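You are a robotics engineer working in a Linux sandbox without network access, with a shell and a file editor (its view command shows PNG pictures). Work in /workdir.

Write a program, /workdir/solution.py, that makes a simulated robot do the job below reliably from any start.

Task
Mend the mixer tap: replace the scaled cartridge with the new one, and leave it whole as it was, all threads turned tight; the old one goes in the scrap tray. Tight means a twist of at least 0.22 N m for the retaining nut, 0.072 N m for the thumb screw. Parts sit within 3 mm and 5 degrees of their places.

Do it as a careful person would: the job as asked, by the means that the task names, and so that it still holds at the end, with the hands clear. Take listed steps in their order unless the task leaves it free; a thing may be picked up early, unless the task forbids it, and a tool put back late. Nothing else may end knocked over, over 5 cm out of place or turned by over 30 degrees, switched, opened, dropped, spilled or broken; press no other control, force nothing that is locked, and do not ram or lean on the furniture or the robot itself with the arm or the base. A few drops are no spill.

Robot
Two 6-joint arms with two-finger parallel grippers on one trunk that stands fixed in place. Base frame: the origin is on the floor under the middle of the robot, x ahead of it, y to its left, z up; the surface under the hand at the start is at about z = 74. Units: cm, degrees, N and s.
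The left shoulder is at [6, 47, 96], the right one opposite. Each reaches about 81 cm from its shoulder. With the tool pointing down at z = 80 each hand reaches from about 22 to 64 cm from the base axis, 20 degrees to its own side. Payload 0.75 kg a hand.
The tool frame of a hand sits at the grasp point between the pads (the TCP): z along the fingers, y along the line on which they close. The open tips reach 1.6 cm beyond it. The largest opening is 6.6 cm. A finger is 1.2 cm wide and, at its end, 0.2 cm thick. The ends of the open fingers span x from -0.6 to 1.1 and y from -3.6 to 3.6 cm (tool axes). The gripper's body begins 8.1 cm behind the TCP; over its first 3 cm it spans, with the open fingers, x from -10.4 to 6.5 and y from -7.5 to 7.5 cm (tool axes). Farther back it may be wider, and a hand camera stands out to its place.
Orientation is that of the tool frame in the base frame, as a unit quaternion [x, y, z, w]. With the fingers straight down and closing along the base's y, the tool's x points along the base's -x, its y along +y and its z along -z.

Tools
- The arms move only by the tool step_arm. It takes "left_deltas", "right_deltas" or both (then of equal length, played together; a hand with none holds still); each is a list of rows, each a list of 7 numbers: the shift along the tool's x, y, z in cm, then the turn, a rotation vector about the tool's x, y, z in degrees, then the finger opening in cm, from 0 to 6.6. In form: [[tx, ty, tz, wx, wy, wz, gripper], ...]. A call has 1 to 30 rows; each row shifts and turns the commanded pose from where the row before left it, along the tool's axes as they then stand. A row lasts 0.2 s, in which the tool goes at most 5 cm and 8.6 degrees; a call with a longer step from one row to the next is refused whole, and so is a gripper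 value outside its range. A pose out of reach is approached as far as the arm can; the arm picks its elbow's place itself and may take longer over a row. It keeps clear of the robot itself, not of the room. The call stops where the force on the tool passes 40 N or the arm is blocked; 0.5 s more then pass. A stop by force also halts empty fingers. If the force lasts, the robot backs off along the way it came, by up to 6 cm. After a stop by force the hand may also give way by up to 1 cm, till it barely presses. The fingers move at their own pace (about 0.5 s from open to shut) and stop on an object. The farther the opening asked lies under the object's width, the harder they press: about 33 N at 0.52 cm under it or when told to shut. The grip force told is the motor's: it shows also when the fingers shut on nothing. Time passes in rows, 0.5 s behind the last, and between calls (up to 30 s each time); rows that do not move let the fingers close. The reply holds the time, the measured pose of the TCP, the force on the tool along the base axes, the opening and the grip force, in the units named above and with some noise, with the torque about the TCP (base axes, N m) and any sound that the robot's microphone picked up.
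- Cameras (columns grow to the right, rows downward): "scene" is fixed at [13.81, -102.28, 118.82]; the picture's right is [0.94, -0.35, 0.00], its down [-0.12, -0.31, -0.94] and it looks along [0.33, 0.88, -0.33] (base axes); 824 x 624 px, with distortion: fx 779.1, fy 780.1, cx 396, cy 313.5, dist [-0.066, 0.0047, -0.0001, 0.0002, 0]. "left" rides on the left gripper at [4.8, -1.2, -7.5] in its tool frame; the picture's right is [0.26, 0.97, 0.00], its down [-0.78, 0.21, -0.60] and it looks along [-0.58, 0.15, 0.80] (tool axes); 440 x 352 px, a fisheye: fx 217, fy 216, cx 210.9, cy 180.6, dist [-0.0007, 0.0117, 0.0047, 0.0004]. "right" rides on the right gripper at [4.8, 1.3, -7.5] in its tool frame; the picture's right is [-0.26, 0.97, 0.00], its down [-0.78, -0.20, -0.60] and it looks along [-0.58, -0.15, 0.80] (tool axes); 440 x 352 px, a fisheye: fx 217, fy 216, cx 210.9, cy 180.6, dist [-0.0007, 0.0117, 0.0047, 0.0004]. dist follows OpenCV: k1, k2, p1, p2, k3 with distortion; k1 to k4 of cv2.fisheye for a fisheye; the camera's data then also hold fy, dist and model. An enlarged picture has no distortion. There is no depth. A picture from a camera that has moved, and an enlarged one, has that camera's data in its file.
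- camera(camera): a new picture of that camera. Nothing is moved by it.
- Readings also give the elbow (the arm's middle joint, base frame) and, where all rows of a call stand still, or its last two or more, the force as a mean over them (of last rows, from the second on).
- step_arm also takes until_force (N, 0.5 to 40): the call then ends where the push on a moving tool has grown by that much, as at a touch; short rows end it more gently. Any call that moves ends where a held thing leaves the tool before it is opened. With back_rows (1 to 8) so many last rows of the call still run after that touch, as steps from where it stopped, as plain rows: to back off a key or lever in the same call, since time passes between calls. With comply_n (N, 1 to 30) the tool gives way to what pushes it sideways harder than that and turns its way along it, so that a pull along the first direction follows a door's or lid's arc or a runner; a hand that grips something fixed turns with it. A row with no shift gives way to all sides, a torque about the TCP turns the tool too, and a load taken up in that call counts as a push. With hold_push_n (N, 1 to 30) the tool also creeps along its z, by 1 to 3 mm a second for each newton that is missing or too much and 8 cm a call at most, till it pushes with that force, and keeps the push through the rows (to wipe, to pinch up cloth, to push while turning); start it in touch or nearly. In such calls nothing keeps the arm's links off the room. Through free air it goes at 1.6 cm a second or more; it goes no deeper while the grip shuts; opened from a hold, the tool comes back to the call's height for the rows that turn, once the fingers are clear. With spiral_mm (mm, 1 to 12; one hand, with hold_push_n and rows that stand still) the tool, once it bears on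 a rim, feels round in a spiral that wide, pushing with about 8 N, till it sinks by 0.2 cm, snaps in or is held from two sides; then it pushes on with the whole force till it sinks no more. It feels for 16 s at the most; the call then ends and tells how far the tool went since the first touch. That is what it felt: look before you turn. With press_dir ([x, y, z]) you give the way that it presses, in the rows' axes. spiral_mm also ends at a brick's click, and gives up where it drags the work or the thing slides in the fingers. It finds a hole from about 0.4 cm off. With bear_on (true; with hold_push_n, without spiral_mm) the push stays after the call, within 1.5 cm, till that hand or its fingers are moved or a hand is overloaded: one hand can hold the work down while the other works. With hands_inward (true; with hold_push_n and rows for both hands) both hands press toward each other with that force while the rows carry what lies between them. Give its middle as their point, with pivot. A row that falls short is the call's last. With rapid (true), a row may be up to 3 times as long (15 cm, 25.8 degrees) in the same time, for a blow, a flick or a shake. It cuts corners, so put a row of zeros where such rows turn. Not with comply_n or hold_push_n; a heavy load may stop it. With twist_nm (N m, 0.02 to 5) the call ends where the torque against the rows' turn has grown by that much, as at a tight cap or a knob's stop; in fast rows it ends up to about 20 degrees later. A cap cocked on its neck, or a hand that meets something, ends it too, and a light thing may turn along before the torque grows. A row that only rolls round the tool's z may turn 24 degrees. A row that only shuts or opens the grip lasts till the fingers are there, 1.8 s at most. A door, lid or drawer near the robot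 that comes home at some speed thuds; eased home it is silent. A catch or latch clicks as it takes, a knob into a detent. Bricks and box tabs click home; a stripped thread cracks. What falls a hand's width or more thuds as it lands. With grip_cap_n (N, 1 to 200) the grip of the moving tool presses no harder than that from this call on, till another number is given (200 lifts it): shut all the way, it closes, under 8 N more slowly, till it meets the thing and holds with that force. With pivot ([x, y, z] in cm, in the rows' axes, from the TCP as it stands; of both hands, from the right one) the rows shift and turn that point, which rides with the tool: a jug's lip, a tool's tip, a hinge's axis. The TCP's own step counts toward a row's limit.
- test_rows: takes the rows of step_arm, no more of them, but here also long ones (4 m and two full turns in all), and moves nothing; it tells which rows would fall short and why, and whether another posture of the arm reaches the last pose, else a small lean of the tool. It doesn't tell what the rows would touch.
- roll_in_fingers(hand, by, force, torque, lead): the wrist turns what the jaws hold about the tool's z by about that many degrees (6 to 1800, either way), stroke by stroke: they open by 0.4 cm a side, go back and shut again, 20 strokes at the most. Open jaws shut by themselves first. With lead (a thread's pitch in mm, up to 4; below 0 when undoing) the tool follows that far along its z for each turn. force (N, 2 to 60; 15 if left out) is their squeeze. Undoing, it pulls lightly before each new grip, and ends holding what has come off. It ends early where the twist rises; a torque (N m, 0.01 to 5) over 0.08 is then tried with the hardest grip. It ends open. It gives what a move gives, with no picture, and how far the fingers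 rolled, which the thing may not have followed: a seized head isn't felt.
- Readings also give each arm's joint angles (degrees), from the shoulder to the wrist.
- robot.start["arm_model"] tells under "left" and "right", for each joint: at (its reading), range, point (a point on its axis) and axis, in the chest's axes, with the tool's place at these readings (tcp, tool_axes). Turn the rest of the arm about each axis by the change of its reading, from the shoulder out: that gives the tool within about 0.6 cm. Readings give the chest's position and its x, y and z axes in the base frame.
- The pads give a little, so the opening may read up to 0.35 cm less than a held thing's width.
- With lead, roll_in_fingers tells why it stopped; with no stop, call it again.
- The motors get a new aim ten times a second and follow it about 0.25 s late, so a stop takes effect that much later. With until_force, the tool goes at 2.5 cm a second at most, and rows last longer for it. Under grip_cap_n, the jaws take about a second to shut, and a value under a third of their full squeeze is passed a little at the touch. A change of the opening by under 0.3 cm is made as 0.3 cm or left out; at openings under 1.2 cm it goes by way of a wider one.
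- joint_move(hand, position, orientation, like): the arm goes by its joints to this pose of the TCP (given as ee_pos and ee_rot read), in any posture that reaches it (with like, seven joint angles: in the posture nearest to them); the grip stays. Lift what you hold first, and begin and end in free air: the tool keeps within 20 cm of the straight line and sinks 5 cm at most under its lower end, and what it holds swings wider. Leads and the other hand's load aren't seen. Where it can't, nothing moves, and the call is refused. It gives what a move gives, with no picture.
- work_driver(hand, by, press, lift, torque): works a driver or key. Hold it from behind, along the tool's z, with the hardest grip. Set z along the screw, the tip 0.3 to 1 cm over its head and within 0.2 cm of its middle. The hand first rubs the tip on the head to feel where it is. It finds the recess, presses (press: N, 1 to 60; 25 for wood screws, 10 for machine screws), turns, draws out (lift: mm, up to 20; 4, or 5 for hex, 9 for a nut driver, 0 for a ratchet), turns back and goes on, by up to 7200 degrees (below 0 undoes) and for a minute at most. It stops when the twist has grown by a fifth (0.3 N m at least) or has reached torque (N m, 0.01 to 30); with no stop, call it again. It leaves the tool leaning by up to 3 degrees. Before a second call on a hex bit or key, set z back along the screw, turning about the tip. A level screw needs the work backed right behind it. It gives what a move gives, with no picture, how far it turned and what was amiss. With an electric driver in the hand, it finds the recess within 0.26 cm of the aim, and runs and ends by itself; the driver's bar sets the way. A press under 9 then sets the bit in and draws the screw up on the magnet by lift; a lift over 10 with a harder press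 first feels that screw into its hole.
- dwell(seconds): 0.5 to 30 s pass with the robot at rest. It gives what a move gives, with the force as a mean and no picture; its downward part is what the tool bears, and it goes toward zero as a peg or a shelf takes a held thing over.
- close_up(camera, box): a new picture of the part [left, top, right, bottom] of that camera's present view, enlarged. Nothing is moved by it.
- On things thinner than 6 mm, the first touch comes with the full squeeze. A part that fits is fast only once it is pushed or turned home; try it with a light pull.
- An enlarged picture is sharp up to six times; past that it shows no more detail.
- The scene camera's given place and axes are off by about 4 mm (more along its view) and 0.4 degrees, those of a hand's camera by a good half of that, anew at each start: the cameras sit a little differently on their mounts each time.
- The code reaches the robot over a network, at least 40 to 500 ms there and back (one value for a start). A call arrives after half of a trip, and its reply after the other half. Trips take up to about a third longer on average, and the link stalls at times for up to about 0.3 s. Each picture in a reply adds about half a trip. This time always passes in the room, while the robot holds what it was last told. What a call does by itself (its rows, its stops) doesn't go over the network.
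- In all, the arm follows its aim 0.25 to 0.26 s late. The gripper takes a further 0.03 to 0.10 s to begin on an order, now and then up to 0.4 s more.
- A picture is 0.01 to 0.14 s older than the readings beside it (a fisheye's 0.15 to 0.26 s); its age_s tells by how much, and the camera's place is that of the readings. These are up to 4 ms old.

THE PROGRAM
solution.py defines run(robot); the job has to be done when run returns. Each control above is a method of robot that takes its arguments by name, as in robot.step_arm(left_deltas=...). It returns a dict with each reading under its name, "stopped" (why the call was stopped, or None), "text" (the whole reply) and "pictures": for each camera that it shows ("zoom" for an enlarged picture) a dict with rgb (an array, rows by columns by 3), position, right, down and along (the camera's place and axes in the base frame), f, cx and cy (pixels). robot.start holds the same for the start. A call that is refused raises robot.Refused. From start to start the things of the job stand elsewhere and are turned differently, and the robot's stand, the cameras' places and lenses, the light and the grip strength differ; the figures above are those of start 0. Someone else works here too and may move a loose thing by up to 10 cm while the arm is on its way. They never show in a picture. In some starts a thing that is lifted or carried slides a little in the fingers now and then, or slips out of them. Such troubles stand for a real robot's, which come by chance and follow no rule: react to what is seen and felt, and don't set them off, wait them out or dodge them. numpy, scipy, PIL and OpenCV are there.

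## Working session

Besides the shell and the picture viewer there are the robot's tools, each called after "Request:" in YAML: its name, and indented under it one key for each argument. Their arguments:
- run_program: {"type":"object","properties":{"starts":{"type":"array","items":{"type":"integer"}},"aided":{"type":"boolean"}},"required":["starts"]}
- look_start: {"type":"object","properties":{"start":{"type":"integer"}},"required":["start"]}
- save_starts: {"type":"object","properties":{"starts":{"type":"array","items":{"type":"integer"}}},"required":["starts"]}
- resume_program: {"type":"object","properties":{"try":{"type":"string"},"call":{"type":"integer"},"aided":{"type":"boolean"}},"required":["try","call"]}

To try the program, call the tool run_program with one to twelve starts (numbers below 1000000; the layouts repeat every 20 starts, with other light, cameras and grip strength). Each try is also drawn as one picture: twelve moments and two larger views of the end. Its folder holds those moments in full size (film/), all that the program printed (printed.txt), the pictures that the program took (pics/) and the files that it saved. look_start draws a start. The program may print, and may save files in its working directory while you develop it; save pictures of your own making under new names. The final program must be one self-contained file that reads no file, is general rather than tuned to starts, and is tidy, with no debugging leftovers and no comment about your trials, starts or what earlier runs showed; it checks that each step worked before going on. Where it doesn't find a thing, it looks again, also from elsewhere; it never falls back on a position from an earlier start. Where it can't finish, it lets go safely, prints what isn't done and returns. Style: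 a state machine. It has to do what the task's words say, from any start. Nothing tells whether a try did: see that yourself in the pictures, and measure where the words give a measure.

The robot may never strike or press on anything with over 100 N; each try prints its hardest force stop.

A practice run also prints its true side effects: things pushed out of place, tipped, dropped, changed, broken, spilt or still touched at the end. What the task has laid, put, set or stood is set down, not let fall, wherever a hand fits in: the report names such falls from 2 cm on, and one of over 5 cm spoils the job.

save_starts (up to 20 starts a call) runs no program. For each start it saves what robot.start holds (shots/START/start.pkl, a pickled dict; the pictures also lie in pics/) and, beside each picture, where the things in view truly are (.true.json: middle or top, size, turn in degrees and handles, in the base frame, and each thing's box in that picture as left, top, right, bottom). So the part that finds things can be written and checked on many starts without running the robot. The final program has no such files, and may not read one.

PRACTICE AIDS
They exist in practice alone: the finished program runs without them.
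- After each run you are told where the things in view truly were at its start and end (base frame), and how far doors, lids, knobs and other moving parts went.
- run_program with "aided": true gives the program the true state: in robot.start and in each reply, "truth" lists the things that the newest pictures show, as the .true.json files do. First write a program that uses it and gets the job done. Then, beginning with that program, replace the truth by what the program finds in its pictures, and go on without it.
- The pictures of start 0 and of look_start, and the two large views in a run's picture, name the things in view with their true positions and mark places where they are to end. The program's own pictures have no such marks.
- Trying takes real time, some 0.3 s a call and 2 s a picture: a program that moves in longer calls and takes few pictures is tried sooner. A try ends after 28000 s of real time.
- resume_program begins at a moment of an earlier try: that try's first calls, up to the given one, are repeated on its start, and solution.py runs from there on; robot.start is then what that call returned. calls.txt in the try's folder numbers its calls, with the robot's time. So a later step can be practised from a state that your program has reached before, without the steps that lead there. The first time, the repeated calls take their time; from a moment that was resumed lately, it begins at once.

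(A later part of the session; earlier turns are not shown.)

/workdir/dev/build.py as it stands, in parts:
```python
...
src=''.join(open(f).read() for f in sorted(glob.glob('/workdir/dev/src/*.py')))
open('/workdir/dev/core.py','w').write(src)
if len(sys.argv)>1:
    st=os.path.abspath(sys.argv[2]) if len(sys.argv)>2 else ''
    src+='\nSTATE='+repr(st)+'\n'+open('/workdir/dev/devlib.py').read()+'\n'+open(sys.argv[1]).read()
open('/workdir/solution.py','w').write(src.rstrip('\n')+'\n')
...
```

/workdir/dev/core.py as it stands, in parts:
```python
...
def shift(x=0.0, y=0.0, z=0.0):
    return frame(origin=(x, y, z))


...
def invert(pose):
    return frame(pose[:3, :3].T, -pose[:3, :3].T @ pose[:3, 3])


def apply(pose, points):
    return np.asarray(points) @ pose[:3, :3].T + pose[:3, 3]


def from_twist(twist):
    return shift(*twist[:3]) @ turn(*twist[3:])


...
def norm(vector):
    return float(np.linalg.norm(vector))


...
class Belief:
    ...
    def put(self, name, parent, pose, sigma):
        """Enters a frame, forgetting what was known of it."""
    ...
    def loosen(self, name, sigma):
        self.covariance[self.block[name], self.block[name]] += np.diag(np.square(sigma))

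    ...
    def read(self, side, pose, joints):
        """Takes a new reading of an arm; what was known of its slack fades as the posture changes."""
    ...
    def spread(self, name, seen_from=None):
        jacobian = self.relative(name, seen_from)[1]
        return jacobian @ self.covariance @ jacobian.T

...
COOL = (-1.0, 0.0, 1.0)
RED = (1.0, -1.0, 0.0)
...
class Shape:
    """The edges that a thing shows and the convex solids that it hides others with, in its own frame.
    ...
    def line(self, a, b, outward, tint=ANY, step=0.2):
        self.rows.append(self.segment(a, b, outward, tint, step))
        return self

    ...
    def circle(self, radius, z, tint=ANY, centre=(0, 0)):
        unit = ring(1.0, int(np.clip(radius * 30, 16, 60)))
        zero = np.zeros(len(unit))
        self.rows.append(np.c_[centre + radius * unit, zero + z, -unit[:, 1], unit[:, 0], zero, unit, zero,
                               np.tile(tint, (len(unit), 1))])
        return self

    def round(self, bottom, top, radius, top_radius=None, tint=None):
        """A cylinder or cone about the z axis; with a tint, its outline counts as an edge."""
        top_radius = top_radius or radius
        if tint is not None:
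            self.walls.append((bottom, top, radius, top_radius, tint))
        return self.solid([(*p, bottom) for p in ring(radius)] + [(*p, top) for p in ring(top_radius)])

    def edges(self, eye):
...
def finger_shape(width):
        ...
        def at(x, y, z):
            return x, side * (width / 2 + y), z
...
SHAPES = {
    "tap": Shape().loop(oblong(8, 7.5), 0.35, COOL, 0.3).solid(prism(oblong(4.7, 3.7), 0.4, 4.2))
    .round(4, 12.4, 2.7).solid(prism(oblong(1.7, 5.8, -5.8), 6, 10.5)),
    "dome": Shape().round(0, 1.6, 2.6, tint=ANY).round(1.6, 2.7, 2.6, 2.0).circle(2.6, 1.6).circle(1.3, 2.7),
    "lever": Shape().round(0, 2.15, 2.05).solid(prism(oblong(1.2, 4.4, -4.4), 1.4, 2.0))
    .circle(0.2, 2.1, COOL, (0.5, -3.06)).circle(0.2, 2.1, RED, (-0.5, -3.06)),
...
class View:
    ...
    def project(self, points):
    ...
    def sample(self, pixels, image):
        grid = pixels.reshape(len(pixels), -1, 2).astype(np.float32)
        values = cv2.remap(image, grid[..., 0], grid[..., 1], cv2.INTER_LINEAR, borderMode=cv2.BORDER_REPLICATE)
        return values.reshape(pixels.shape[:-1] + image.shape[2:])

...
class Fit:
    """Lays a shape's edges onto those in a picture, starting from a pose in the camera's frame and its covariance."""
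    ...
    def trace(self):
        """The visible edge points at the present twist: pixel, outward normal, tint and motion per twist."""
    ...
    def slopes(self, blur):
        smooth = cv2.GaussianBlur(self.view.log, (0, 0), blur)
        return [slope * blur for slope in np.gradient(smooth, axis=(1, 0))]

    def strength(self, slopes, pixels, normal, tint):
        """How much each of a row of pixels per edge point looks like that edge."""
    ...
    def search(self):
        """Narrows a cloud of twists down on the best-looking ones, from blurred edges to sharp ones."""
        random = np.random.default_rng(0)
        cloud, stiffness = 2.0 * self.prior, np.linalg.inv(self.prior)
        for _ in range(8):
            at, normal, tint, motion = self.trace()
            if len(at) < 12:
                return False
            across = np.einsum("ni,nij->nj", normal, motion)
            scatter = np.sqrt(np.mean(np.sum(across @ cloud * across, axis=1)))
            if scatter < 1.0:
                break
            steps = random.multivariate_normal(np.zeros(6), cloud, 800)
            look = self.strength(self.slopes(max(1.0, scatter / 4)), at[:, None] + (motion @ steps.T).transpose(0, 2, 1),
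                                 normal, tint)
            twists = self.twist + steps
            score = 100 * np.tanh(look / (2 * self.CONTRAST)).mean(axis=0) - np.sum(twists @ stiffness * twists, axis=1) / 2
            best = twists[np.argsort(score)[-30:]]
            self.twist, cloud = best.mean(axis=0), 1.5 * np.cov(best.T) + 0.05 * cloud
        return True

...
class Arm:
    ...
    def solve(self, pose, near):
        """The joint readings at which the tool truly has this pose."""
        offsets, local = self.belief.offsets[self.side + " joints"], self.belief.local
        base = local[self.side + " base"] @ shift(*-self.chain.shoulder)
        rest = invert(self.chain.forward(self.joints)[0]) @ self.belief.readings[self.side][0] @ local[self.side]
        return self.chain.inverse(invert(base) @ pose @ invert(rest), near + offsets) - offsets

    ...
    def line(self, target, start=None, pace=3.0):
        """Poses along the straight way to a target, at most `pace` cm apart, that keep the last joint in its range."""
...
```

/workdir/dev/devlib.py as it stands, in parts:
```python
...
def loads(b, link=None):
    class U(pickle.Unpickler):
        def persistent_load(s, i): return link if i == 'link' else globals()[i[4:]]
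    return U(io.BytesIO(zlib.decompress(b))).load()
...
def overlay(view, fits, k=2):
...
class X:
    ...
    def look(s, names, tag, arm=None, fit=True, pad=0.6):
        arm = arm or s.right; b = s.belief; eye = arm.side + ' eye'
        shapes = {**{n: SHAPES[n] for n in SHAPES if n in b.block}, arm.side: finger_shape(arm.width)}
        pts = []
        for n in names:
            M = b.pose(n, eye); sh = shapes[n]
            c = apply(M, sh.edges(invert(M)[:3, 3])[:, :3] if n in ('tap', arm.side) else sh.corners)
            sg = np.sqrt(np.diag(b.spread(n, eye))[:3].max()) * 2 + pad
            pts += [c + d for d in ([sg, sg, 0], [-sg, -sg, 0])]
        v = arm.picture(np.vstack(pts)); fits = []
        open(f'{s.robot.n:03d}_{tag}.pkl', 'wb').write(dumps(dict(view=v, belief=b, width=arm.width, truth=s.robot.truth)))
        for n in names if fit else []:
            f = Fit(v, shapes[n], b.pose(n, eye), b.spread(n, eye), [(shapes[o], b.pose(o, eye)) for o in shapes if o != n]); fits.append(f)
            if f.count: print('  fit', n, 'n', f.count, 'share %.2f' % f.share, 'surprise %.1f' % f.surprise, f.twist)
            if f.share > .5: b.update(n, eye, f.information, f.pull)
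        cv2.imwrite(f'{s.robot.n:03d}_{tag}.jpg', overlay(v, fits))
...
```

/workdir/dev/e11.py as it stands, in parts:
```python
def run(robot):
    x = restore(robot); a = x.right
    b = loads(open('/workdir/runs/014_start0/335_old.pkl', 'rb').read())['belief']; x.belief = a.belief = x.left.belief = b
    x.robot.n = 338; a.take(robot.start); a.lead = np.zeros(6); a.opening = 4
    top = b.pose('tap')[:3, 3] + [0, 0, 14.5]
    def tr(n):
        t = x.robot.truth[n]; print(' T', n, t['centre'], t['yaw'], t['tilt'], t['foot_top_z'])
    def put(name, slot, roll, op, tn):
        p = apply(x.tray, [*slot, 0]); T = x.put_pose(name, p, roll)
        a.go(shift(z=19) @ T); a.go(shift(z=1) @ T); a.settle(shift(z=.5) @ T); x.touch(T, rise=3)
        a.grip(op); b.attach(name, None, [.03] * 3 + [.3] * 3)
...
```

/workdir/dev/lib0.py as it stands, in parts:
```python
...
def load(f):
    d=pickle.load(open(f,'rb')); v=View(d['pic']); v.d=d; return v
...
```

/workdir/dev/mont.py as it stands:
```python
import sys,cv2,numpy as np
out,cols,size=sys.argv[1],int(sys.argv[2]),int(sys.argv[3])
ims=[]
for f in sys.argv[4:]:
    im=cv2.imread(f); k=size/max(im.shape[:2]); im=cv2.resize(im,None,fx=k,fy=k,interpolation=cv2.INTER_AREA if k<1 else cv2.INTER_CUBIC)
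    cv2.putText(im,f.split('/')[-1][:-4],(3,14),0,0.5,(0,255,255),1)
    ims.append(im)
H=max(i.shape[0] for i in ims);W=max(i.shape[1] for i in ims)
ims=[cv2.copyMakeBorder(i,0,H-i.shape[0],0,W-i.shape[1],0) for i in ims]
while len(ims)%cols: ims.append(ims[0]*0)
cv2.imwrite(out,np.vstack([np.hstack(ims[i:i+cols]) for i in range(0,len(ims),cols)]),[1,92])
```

```bash
cd /workdir; ls shots/1/pics; python3 -c "
import json
for s in (0,1):
  for c in ('scene','right','left'):
    j=json.load(open(f'shots/{s}/pics/000_{c}.true.json')); print(s,c,[t['name'] for t in j['things']])"
```

```text
000_left.json
000_left.png
000_left.true.json
000_right.json
000_right.png
000_right.true.json
000_scene.json
000_scene.png
000_scene.true.json
0 scene ['mixer body', 'new cartridge', 'mixer lever', 'dome shroud', 'screw cover', 'scrap', 'scrap tray', 'brown parts tray']
0 right ['mixer body', 'new cartridge', 'mixer lever', 'dome shroud', 'screw cover', 'scrap', 'scrap tray', 'brown parts tray']
0 left ['mixer body', 'new cartridge', 'mixer lever', 'dome shroud', 'screw cover', 'scrap', 'scrap tray', 'brown parts tray']
1 scene ['mixer body', 'new cartridge', 'mixer lever', 'dome shroud', 'screw cover', 'scrap', 'scrap tray', 'tap leaflet']
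1 right ['mixer body', 'new cartridge', 'mixer lever', 'dome shroud', 'screw cover', 'scrap', 'scrap tray', 'tap leaflet']
1 left ['mixer body', 'new cartridge', 'mixer lever', 'dome shroud', 'screw cover', 'scrap', 'scrap tray', 'tap leaflet']
```

```bash
cd /workdir; cat > /tmp/lay.py <<'EOF'
import json,glob,numpy as np
np.set_printoptions(precision=1,suppress=True,linewidth=200)
for s in range(20):
    d={}
    for f in glob.glob(f'shots/{s}/pics/*.true.json'):
        for t in json.load(open(f))['things']: d[t['name']]=t
    g=lambda n:d.get(n)
    tap=np.array(g('screw cover')['centre'][:2])
    new=g('new cartridge'); lf=g('tap leaflet'); tr=[t for n,t in d.items() if 'parts tray' in n]
    y=np.radians(new['yaw']); R=np.array([[np.cos(y),-np.sin(y)],[np.sin(y),np.cos(y)]])
    c=np.array(new['centre'][:2])-R@[8,8]; h=c+R@[-8.5,8.5]
    print(s,'tap',tap,g('mixer body')['yaw'],'tray',c,new['yaw'],tr and tr[0]['centre'][:2],'h-tap %.0f'%np.linalg.norm(h-tap),'tapT',R.T@(tap-c),'new',new['centre'][:2],'scrap',g('scrap tray') and (g('scrap tray')['centre'][:2],g('scrap tray')['yaw']),'leaf',lf and (lf['centre'][:2],lf['yaw']))
    if lf: L=lf
print(L,d['scrap tray'],d['scrap'])
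EOF
python3 /tmp/lay.py; python3 dev/mont.py /tmp/m.jpg 4 440 shots/{1,2,3,4,5,6,7,8,9,10,11,12}/pics/000_right.png
```

```text
0 tap [ 40.1 -12.6] -146.0 tray [ 47.3 -48.1] -88.0 [47.2, -48.1] h-tap 31 tapT [-35.7  -6. ] new [55.6, -55.8] scrap ([42.9, 16.4], -79.0) leaf None
1 tap [ 41.9 -14.3] -102.0 tray [ 40.9 -55.9] -85.0 [] h-tap 33 tapT [-41.4   4.6] new [49.6, -63.2] scrap ([35.3, 8.7], -87.0) leaf ([67.6, -28.2], -92.0)
2 tap [39.6  0. ] -95.0 tray [ 42.3 -37.3] -105.0 [] h-tap 34 tapT [-35.3 -12.3] new [48.0, -47.1] scrap ([39.2, 26.3], -111.0) leaf None
3 tap [ 42.3 -14.4] -159.0 tray [ 45. -46.] -87.0 [44.9, -46.1] h-tap 25 tapT [-31.7  -1. ] new [53.4, -53.6] scrap ([45.0, 18.3], -62.0) leaf None
4 tap [ 39.4 -14. ] -132.0 tray [ 37.5 -49.2] -94.0 [37.5, -49.1] h-tap 28 tapT [-35.2  -0.5] new [44.9, -57.7] scrap ([35.8, 18.0], -105.0) leaf ([69.2, -10.4], -79.0)
5 tap [42.9 -9.4] -175.0 tray [ 38.2 -49.7] -100.0 [38.3, -49.7] h-tap 34 tapT [-40.5  -2.4] new [44.7, -59.0] scrap ([36.2, 16.2], -87.0) leaf ([66.3, -18.2], -94.0)
6 tap [ 38.7 -10.9] -142.0 tray [ 39.  -42.3] -107.0 [] h-tap 28 tapT [-30.   -9.5] new [44.3, -52.3] scrap ([34.4, 20.6], -94.0) leaf None
7 tap [44.9 -9.7] -153.0 tray [ 37. -38.] -98.0 [37.1, -37.9] h-tap 21 tapT [-29.1   3.9] new [43.8, -47.0] scrap ([36.3, 25.1], -100.0) leaf None
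8 tap [39.4 -7.9] -124.0 tray [ 41.8 -46.2] -86.0 [41.8, -46.1] h-tap 31 tapT [-38.3   0.3] new [50.3, -53.6] scrap ([35.2, 20.2], -80.0) leaf ([71.8, -13.1], -80.0)
9 tap [ 38.  -13.7] -160.0 tray [ 43.9 -42.8] -91.0 [43.9, -42.7] h-tap 25 tapT [-29.   -6.4] new [51.8, -50.9] scrap ([38.2, 26.3], -73.0) leaf None
10 tap [36.8 -5.1] -118.0 tray [ 45.  -42.7] -93.0 [45.0, -42.7] h-tap 34 tapT [-37.1 -10.2] new [52.6, -51.1] scrap ([40.2, 20.1], -75.0) leaf None
11 tap [ 40.2 -19.7] -88.0 tray [ 43.8 -50. ] -99.0 [43.9, -50.0] h-tap 27 tapT [-29.4  -8.4] new [50.5, -59.2] scrap ([39.0, 17.9], -74.0) leaf None
12 tap [ 35.3 -17.2] -158.0 tray [ 37.8 -45.4] -75.0 [37.8, -45.5] h-tap 20 tapT [-27.9   4.9] new [47.6, -51.1] scrap ([37.7, 20.2], -71.0) leaf None
13 tap [38.2 -1.8] -161.0 tray [ 45.2 -39.1] -79.0 [45.2, -39.1] h-tap 31 tapT [-37.9   0.2] new [54.6, -45.4] scrap ([39.7, 27.8], -111.0) leaf None
14 tap [34.8  0.8] -136.0 tray [ 39.9 -29.2] -101.0 [39.8, -29.2] h-tap 28 tapT [-28.5 -10.7] new [46.2, -38.6] scrap ([37.7, 30.1], -106.0) leaf None
15 tap [ 34.7 -18.2] -102.0 tray [ 41.  -48.3] -82.0 [] h-tap 25 tapT [-30.7  -2. ] new [50.0, -55.1] scrap ([35.8, 16.8], -102.0) leaf None
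16 tap [ 38.1 -13.1] -140.0 tray [ 37.7 -43.4] -105.0 [] h-tap 26 tapT [-29.4  -7.5] new [43.4, -53.2] scrap ([33.4, 22.9], -73.0) leaf None
17 tap [ 40.6 -14.1] -115.0 tray [ 45.8 -41.7] -82.0 [45.7, -41.7] h-tap 22 tapT [-28.   -1.3] new [54.8, -48.5] scrap ([40.5, 22.2], -59.0) leaf None
18 tap [ 40.9 -15. ] -110.0 tray [ 40.4 -48.7] -86.0 [40.4, -48.7] h-tap 26 tapT [-33.6   2.9] new [48.9, -56.1] scrap ([35.6, 20.2], -90.0) leaf ([66.1, -12.1], -90.0)
19 tap [ 42.2 -10.5] -157.0 tray [ 39.  -42.7] -98.0 [39.0, -42.7] h-tap 26 tapT [-32.3  -1.3] new [45.8, -51.7] scrap ([37.0, 17.6], -128.0) leaf ([67.0, -12.5], -86.0)
{'name': 'tap leaflet', 'centre': [67.0, -12.5, 87.3], 'size': [42.0, 19.3, 26.5], 'yaw': -86.0, 'tilt': 0, 'foot_top_z': [74.0, 100.5], 'box': [12, 182, 176, 328]} {'name': 'scrap tray', 'centre': [37.0, 17.6, 75.5], 'size': [15.0, 12.0, 3.0], 'yaw': -128.0, 'tilt': 0, 'foot_top_z': [74.0, 77.0], 'box': [183, 82, 279, 174]} {'name': 'scrap', 'top': [37.0, 17.6, 74.4], 'size': [14.4, 11.4], 'yaw': -128.0}
```

View /tmp/m.jpg

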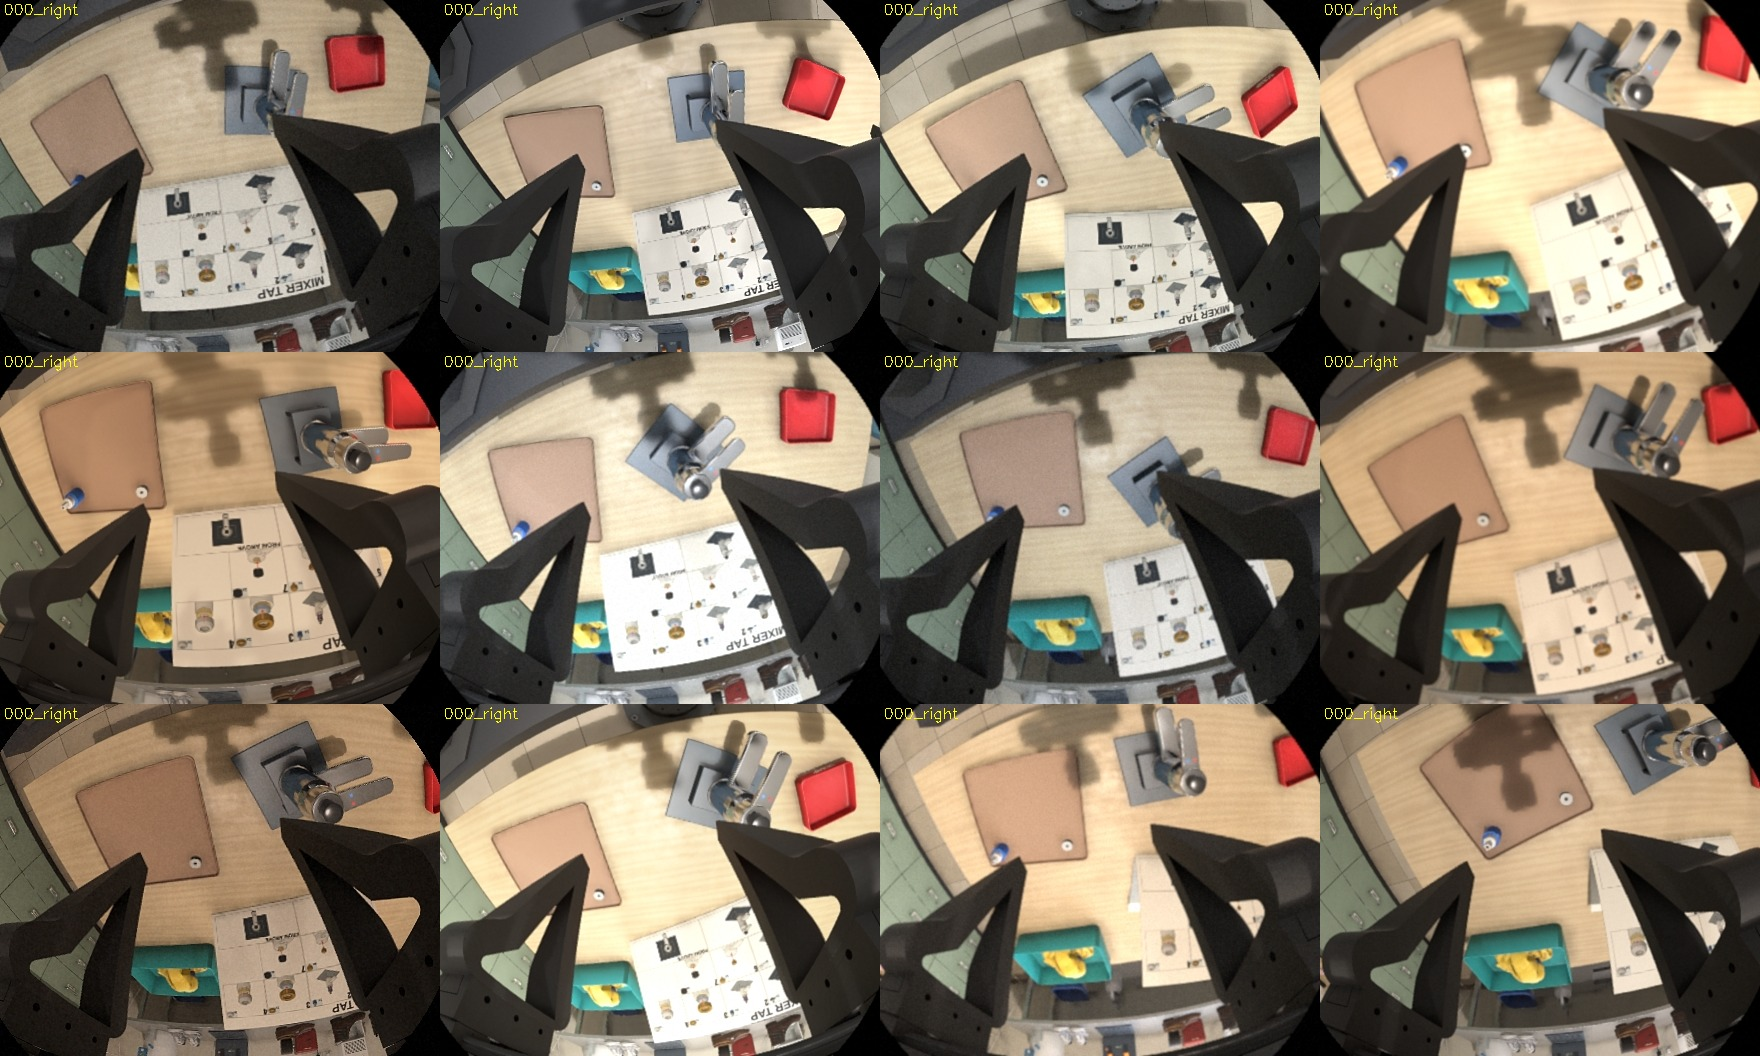

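```bash
cd /workdir; cat > dev/off.py <<'EOF'
import glob,os
STATE=''
exec(open('/workdir/dev/core.py').read()); exec(open('/workdir/dev/devlib.py').read())
def load(p):
    f=[x for x in glob.glob('/workdir/runs/'+p) if x.endswith('.pkl')]; assert len(f)==1,(p,f)
    return loads(open(f[0],'rb').read())
def grid(ims,cols,out='/tmp/m.jpg',size=None):
    if size: ims=[cv2.resize(i,(size,int(size*i.shape[0]/i.shape[1])),interpolation=cv2.INTER_AREA) for i in ims]
    h=max(i.shape[0] for i in ims); w=max(i.shape[1] for i in ims); rows=-(-len(ims)//cols)
    M=np.zeros((rows*h,cols*w,3),np.uint8)
    for k,i in enumerate(ims): M[k//cols*h:k//cols*h+i.shape[0],k%cols*w:k%cols*w+i.shape[1]]=i
    cv2.imwrite(out,M)
def rect(view,pose,z,half,n=560,c=(0,0),step=.5):
    """top view of plane z of a frame (pose in camera frame)"""
    u=(np.arange(n)+.5)/n*2*half-half; X,Y=np.meshgrid(u+c[0],-u+c[1]); P=np.stack([X,Y,X*0+z],-1)
    im=np.ascontiguousarray(view.sample(view.project(apply(pose,P)),view.rgb)[:,:,::-1])
    im=(255*(im/255)**.7).astype(np.uint8)
    for g in np.arange(-12,12,step):
        for h in np.arange(-12,12,step):
            a,b=(g-c[0]+half)/2/half*n,(half-h+c[1])/2/half*n
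            if 0<a<n and 0<b<n: cv2.circle(im,(int(a),int(b)),2 if g==0 or h==0 else 1,(0,255,0) if g%1==0 and h%1==0 else (255,0,255),-1)
    return im
def adjust(make,p0,items,free,iters=6,show=True,extra=None):
    """items: (view, pose in cam, cov, blockers)"""
    p=dict(p0); poses=[it[1] for it in items]; fits=[]
    for it in range(iters):
        n=len(free); H=np.diag([1/.15**2]*n); g=-H@np.array([p[k]-p0[k] for k in free]); fits=[]
        for v,M,C,bl in items:
            f=Fit(v,make(**p),M,C,bl); fits.append(f)
            if f.share<.3: continue
            pose=M@from_twist(f.twist); eye=invert(pose)[:3,3]; rows=make(**p).edges(eye); at,normal,tint,motion=f.trace()
            allp=v.project(apply(pose,rows[:,:3])); idx=np.array([np.argmin(np.abs(allp-a).sum(1)) for a in at])
            steps=np.arange(-3,3.1,.25); look=f.strength(f.slopes(1.0),at[:,None]+normal[:,None]*steps[:,None],normal,tint)
            k=look.argmax(1); r=steps[k]; w=np.tanh(np.maximum(look.max(1),0)/.03)*(k>0)*(k<len(steps)-1)/(1+r**2)*min(1,100/len(at))
            J=[]
            for key in free:
                r2=make(**{**p,key:p[key]+1e-4}).edges(eye)
                J.append(((v.project(apply(pose,r2[idx,:3]))-at)*normal).sum(1)/1e-4 if len(r2)==len(rows) else 0*r)
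            J=np.array(J).T; A=np.einsum('ni,nij->nj',normal,motion); S=np.linalg.inv(f.prior)
            Haa=A.T*w@A+S; Hap=A.T*w@J; ga=A.T@(w*r)-S@f.twist
            H+=J.T*w@J-Hap.T@np.linalg.solve(Haa,Hap); g+=J.T@(w*r)-Hap.T@np.linalg.solve(Haa,ga)
        d=np.linalg.solve(H,g)
        for k,x in zip(free,d): p[k]+=x*1.3
    print({k:(round(float(p[k]),3),round(float(s),3)) for k,s in zip(free,np.sqrt(np.diag(np.linalg.inv(H))))})
    for f in fits: print('  n',f.count,'share %.2f'%f.share,f.count and 'sur %.1f'%f.surprise,f.twist)
    return p,[overlay(it[0],[f]) for it,f in zip(items,fits)]
EOF
cat > /tmp/a.py <<'EOF'
exec(open('/workdir/dev/off.py').read())
ims=[]
for p,z,half,c in [('010*/210_*',17.5,3,(0,0)),('010*/210_*',17.3,4.5,(0,-5)),('011*/233_*',15.1,3,(0,0)),('011*/237_*',15.1,3,(0,0)),('014*/259_*',14.1,3,(0,0)),('014*/331_*',17.0,1.5,(0,0)),('014*/335_*',14.0,2.5,(0,0)),('014*/335_*',15.4,2.5,(0,0)),('015*/383_*',13.4,3,(0,0))]:
    d=load(p); ims.append(rect(d['view'],d['belief'].pose('tap','right eye'),z,half,c=c))
grid(ims,3)
EOF
python3 /tmp/a.py; ls runs/008_start0 runs/005_start0 | grep pkl | tr '\n' ' '
```

```text
003_cal.pkl 005_cal.pkl 007_cal.pkl 009_cal.pkl 011_cal.pkl 013_cal.pkl 066_held.pkl 069_survey.pkl 071_new.pkl 073_new.pkl 075_holder.pkl 077_holder.pkl 078_new.pkl 079_holder.pkl 094_placed.pkl 106_above.pkl 107_screw.pkl 109_atscrew.pkl 111_rolled.pkl 113_rolled.pkl 115_rolled.pkl 
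```

View /tmp/m.jpg

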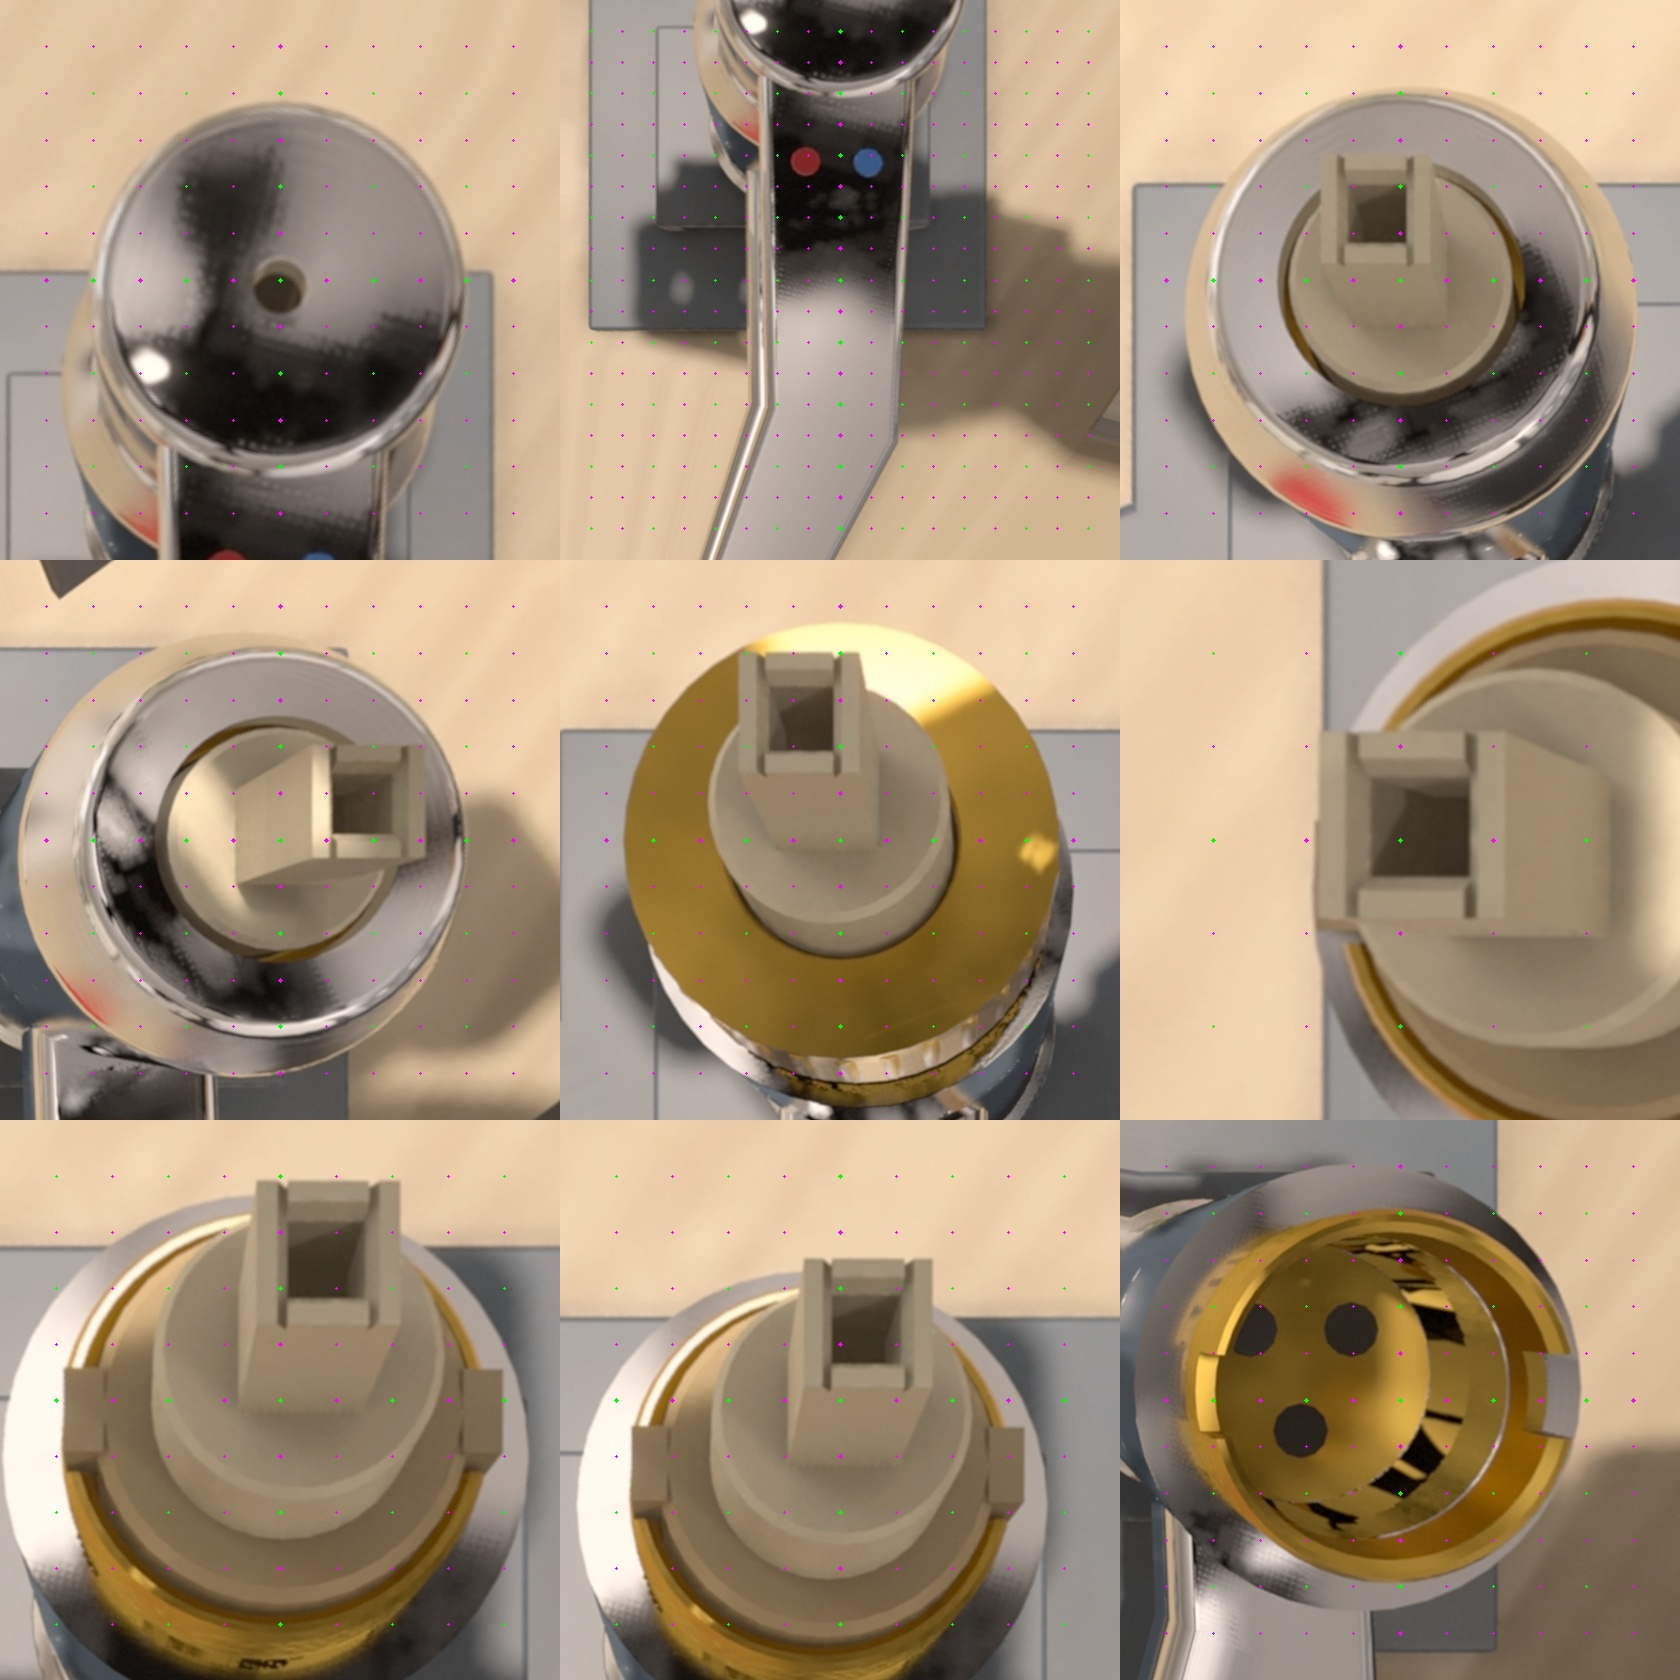

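```bash
cd /workdir; cat > /tmp/a.py <<'EOF'
exec(open('/workdir/dev/off.py').read())
ims=[]
for p in ['014*/330_*','014*/334_*','015*/373_*','015*/382_*']:
    d=load(p); b=d['belief']; M=b.pose('tap','right eye')
    f=Fit(d['view'],SHAPES['tap'],M,b.spread('tap','right eye'),[(finger_shape(d['width']),b.pose('right','right eye'))])
    print(p,f.share,f.surprise,f.twist,invert(M)[:3,3],invert(M@from_twist(f.twist))[:3,3],b.readings['right'][1],np.sqrt(np.diag(b.spread('tap','right eye'))))
    ims.append(overlay(d['view'],[f],1))
    ims.append(rect(d['view'],M,17,3,n=440))
grid(ims,4)
EOF
python3 /tmp/a.py; sed -n '/^32[7-9]/,/^335/p' runs/014_start0/calls_log.txt | cut -c1-250
```

```text
014*/330_* 0.9880239520958084 2.1148643801325977 [-0.01  0.08  0.05  0.08 -0.02  0.03] [ 4.47 -1.12 27.64] [ 4.5  -1.16 27.6 ] [44.33 29.86 69.71 -1.09 84.13 14.63] [0.05 0.05 0.03 0.1  0.1  0.09]
014*/334_* 1.0 0.9740522338663682 [ 0.01  0.03  0.02 -0.01 -0.02 -0.03] [-1.28 -4.62 27.26] [-1.28 -4.65 27.24] [ 44.54  29.84  70.57  -1.46  83.7  104.51] [0.04 0.04 0.03 0.09 0.09 0.09]
015*/373_* 1.0 2.455126736874938 [-0.01  0.07  0.07  0.06 -0.01  0.04] [ 4.57 -1.31 25.78] [ 4.59 -1.35 25.71] [44.64 30.54 72.22 -1.3  81.05 14.57] [0.05 0.04 0.03 0.1  0.1  0.09]
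015*/382_* 1.0 1.518742348005379 [-0.01  0.04  0.04  0.05  0.02 -0.03] [-4.66  1.24 24.08] [-4.66  1.22 24.04] [  44.64   30.81   75.24   -1.42   77.32 -165.58] [0.04 0.04 0.03 0.11 0.11 0.09]
327 469.1 step_arm {'right_deltas': (5, [0.53, -0.56, -14.55, -0.67, -0.29, -0.07], 6.0)} -> [46.13, -55.93, 94.94] [0.4, -0.1, -4.3] [-0.05, -0.09, 0.0] 5.95 0.1 
328 472.9 step_arm {'right_deltas': (15, [12.59, 37.29, -1.51, 4.06, -2.12, -78.05], 6.0)} -> [40.69, -13.7, 95.93] [-6.2, -6.5, -2.1] [0.14, -0.01, -0.01] 5.95 0.1 
329 474.1 step_arm {'right_deltas': (2, [-0.05, 0.28, 2.17, -1.81, 0.4, 0.09], 6.0)} -> [40.89, -13.46, 94.14] [-0.2, 1.5, 2.1] [-0.14, 0.07, -0.02] 5.95 0.1 
330 474.1 close_up {'camera': 'right', 'box': [125, 7, 281, 154]} -> 
331 474.1 close_up {'camera': 'right', 'box': [161, 66, 262, 165]} -> 
332 474.1 close_up {'camera': 'scene', 'box': [280, 260, 399, 350]} -> 
333 479.5 step_arm {'right_deltas': (15, [0.26, -0.08, -0.93, 0.15, -1.14, 89.92], 6.0)} -> [40.7, -13.58, 93.73] [7.4, 7.1, 0.2] [-0.14, 0.08, 0.04] 5.95 0.1 
334 479.5 close_up {'camera': 'right', 'box': [128, 9, 279, 152]} -> 
335 479.5 close_up {'camera': 'right', 'box': [159, 69, 263, 172]} -> 
```

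View /tmp/m.jpg

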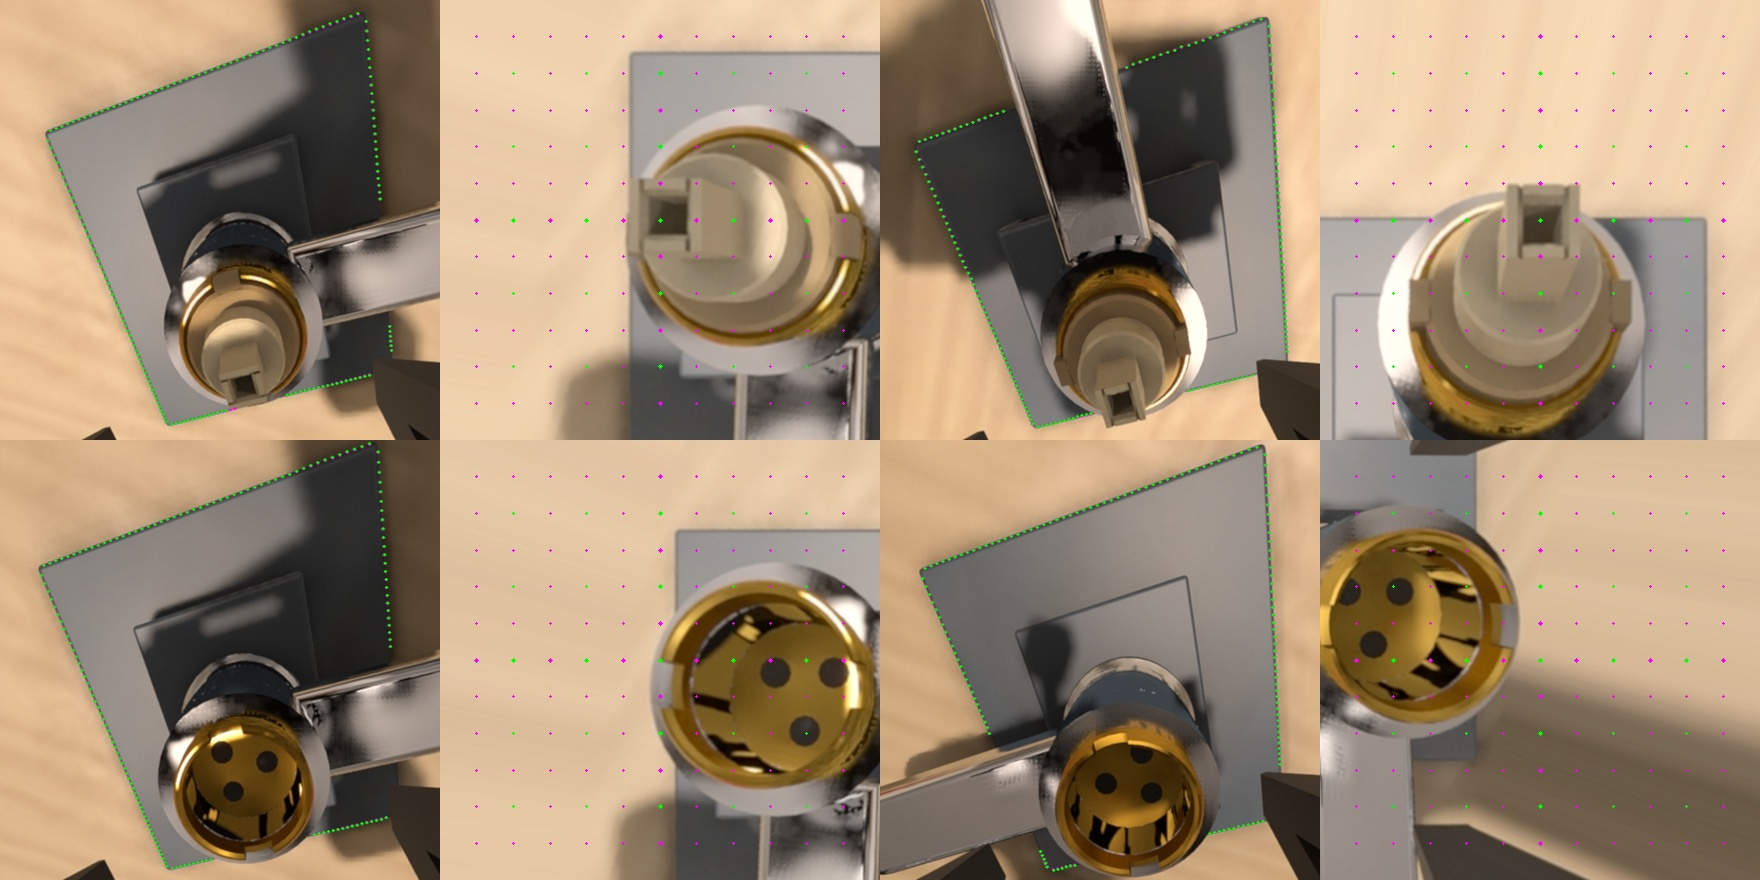

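```bash
cd /workdir; cat > /tmp/a.py <<'EOF'
exec(open('/workdir/dev/off.py').read())
BRASS=(0.5,0.5,-1.0)
def seated(p,z,sig=(.02,.02,.01,.15,.15,1.5),bl=()):
    d=load(p); b=d['belief']; b.put('q','tap',shift(z=z),sig)
    return d['view'],b.pose('q','right eye'),b.spread('q','right eye'),[(finger_shape(d['width']),b.pose('right','right eye'))]+[(SHAPES[n],b.pose('tap','right eye')@shift(z=zz)) for n,zz in bl]
def loose(p,n,z=None,sig=(.2,.2,.2,.3,.3,2)):
    d=load(p); b=d['belief']; b.loosen(n,sig)
    return d['view'],b.pose(n,'right eye'),b.spread(n,'right eye'),[(finger_shape(d['width']),b.pose('right','right eye'))]
import sys
w=sys.argv[1]
if w=='nut':
    mk=lambda R,r,h: Shape().round(0,h,R).circle(R,h,BRASS).circle(r,h,tuple(-np.array(BRASS)))
    it=[seated(p,12.5,bl=[('old',10.4)]) for p in('011*/268_*','014*/259_*','014*/258_*')]+[loose(p,'nut') for p in('015*/393_*','015*/395_*','014*/326_*','014*/317_*')]
    p,ims=adjust(mk,dict(R=2.28,r=1.25,h=1.6),it,['R','r','h'])
if w=='dome':
    mk=lambda R,hs,rt,ht,r,h: Shape().round(0,hs,R).round(hs,ht,R,rt).circle(R,hs).circle(rt,ht).circle(r,h)
    it=[seated(p,12.4,bl=[('old',10.4)]) for p in('011*/233_*','011*/237_*','014*/236_*')]+[loose(p,'dome') for p in('015*/397_*','015*/399_*','014*/254_*','011*/262_*','011*/249_*')]
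    p,ims=adjust(mk,dict(R=2.6,hs=1.7,rt=2.1,ht=2.62,r=1.3,h=2.7),it,['R','hs','rt','ht','r','h'])
if w=='lever':
    def mk(R,h,r,hh,dx,dy,dz,dr,w0,w1,z0,z1):
        s=Shape().round(0,h,2.05,R).circle(R,h).circle(r,hh).circle(dr,dz,COOL,(dx,dy)).circle(dr,dz,RED,(-dx,dy))
        for k in(-1,1): s.line((k*w0,-2.4,z0),(k*w1,-7.5,z1),(k,0,0),step=.2501)
        return s
    it=[seated(p,15.2) for p in('010*/210_*','010*/209_*','010*/190_*','008*/107_*')]+[loose(p,'lever',sig=(.3,.3,.3,1,1,3)) for p in('015*/401_*','015*/403_*','014*/232_*','011*/228_*','011*/218_*')]
    p,ims=adjust(mk,dict(R=1.97,h=2.22,r=.28,hh=2.3,dx=.5,dy=-3.1,dz=2.1,dr=.22,w0=1.18,w1=1.05,z0=1.9,z1=2.6),it,['R','h','r','hh','dx','dy','dz','dr','w0','w1','z0','z1'])
grid(ims,3,size=600)
EOF
python3 /tmp/a.py nut; cp /tmp/m.jpg /tmp/m1.jpg; python3 /tmp/a.py dome; cp /tmp/m.jpg /tmp/m2.jpg;  python3 /tmp/a.py lever
```

```text
{'R': (2.315, 0.009), 'r': (1.264, 0.005), 'h': (1.626, 0.049)}
  n 64 share 0.80 sur 0.7 [-0.01  0.02  0.   -0.08 -0.01  0.  ]
  n 74 share 0.62 sur 0.9 [ 0.02 -0.02 -0.01 -0.02  0.01  0.  ]
  n 68 share 0.76 sur 1.5 [ 0.06  0.02 -0.02 -0.02 -0.01  0.  ]
  n 97 share 0.88 sur 1.8 [ 0.2   0.08  0.12  0.65 -0.34 -0.  ]
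  n 97 share 0.80 sur 1.2 [ 0.16 -0.03  0.17 -0.15  0.13  0.  ]
  n 97 share 0.89 sur 1.8 [ 0.25  0.04  0.12  0.6   0.   -0.  ]
  n 97 share 0.84 sur 0.7 [-0.06  0.   -0.2   0.09 -0.37 -0.  ]
{'R': (2.634, 0.009), 'hs': (1.644, 0.044), 'rt': (2.122, 0.008), 'ht': (2.51, 0.042), 'r': (1.321, 0.005), 'h': (2.682, 0.042)}
  n 142 share 0.80 sur 0.9 [ 0.01 -0.02  0.    0.05  0.14  0.  ]
  n 140 share 0.81 sur 0.7 [-0.    0.01 -0.01 -0.08 -0.01  0.  ]
  n 143 share 0.87 sur 1.3 [-0.02  0.    0.04  0.02 -0.06 -0.  ]
  n 159 share 0.66 sur 1.8 [ 0.02  0.14  0.08  1.1   0.57 -0.  ]
  n 159 share 0.69 sur 1.7 [-0.    0.1   0.13  0.71  1.29 -0.  ]
  n 159 share 0.67 sur 1.9 [-0.01  0.1   0.09  1.13  0.75  0.  ]
  n 159 share 0.64 sur 1.8 [ 0.03  0.04  0.05  0.51  0.69 -0.  ]
  n 139 share 0.81 sur 0.6 [ 0.05  0.05 -0.08  0.11 -0.32  0.  ]
{'R': (1.98, 0.007), 'h': (2.164, 0.04), 'r': (0.282, 0.004), 'hh': (2.206, 0.042), 'dx': (0.504, 0.004), 'dy': (-3.077, 0.014), 'dz': (2.129, 0.055), 'dr': (0.25, 0.003), 'w0': (1.156, 0.009), 'w1': (1.022, 0.012), 'z0': (1.994, 0.057), 'z1': (2.467, 0.109)}
  n 145 share 0.76 sur 1.8 [ 0.03 -0.03  0.02  0.1   0.03 -1.55]
  n 145 share 0.74 sur 2.0 [ 0.04 -0.01  0.05  0.03 -0.02 -1.52]
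  n 138 share 0.64 sur 0.9 [-0.02 -0.02 -0.01 -0.04  0.02 -0.9 ]
  n 84 share 0.57 sur 3.2 [ 0.08  0.01 -0.04  0.01  0.11 -1.85]
  n 147 share 0.46 sur 2.4 [-0.42  0.44  0.25  0.83  0.53 -2.71]
  n 145 share 0.55 sur 3.1 [-0.63  0.56  0.05  0.91 -1.11  3.57]
  n 147 share 0.81 sur 1.0 [-0.04 -0.02  0.28 -0.46  0.34 -0.45]
  n 146 share 0.84 sur 0.9 [-0.07  0.02  0.19 -0.29  0.75 -0.84]
  n 143 share 0.66 sur 1.3 [-0.01  0.12 -0.27  0.31  1.09 -0.38]
```

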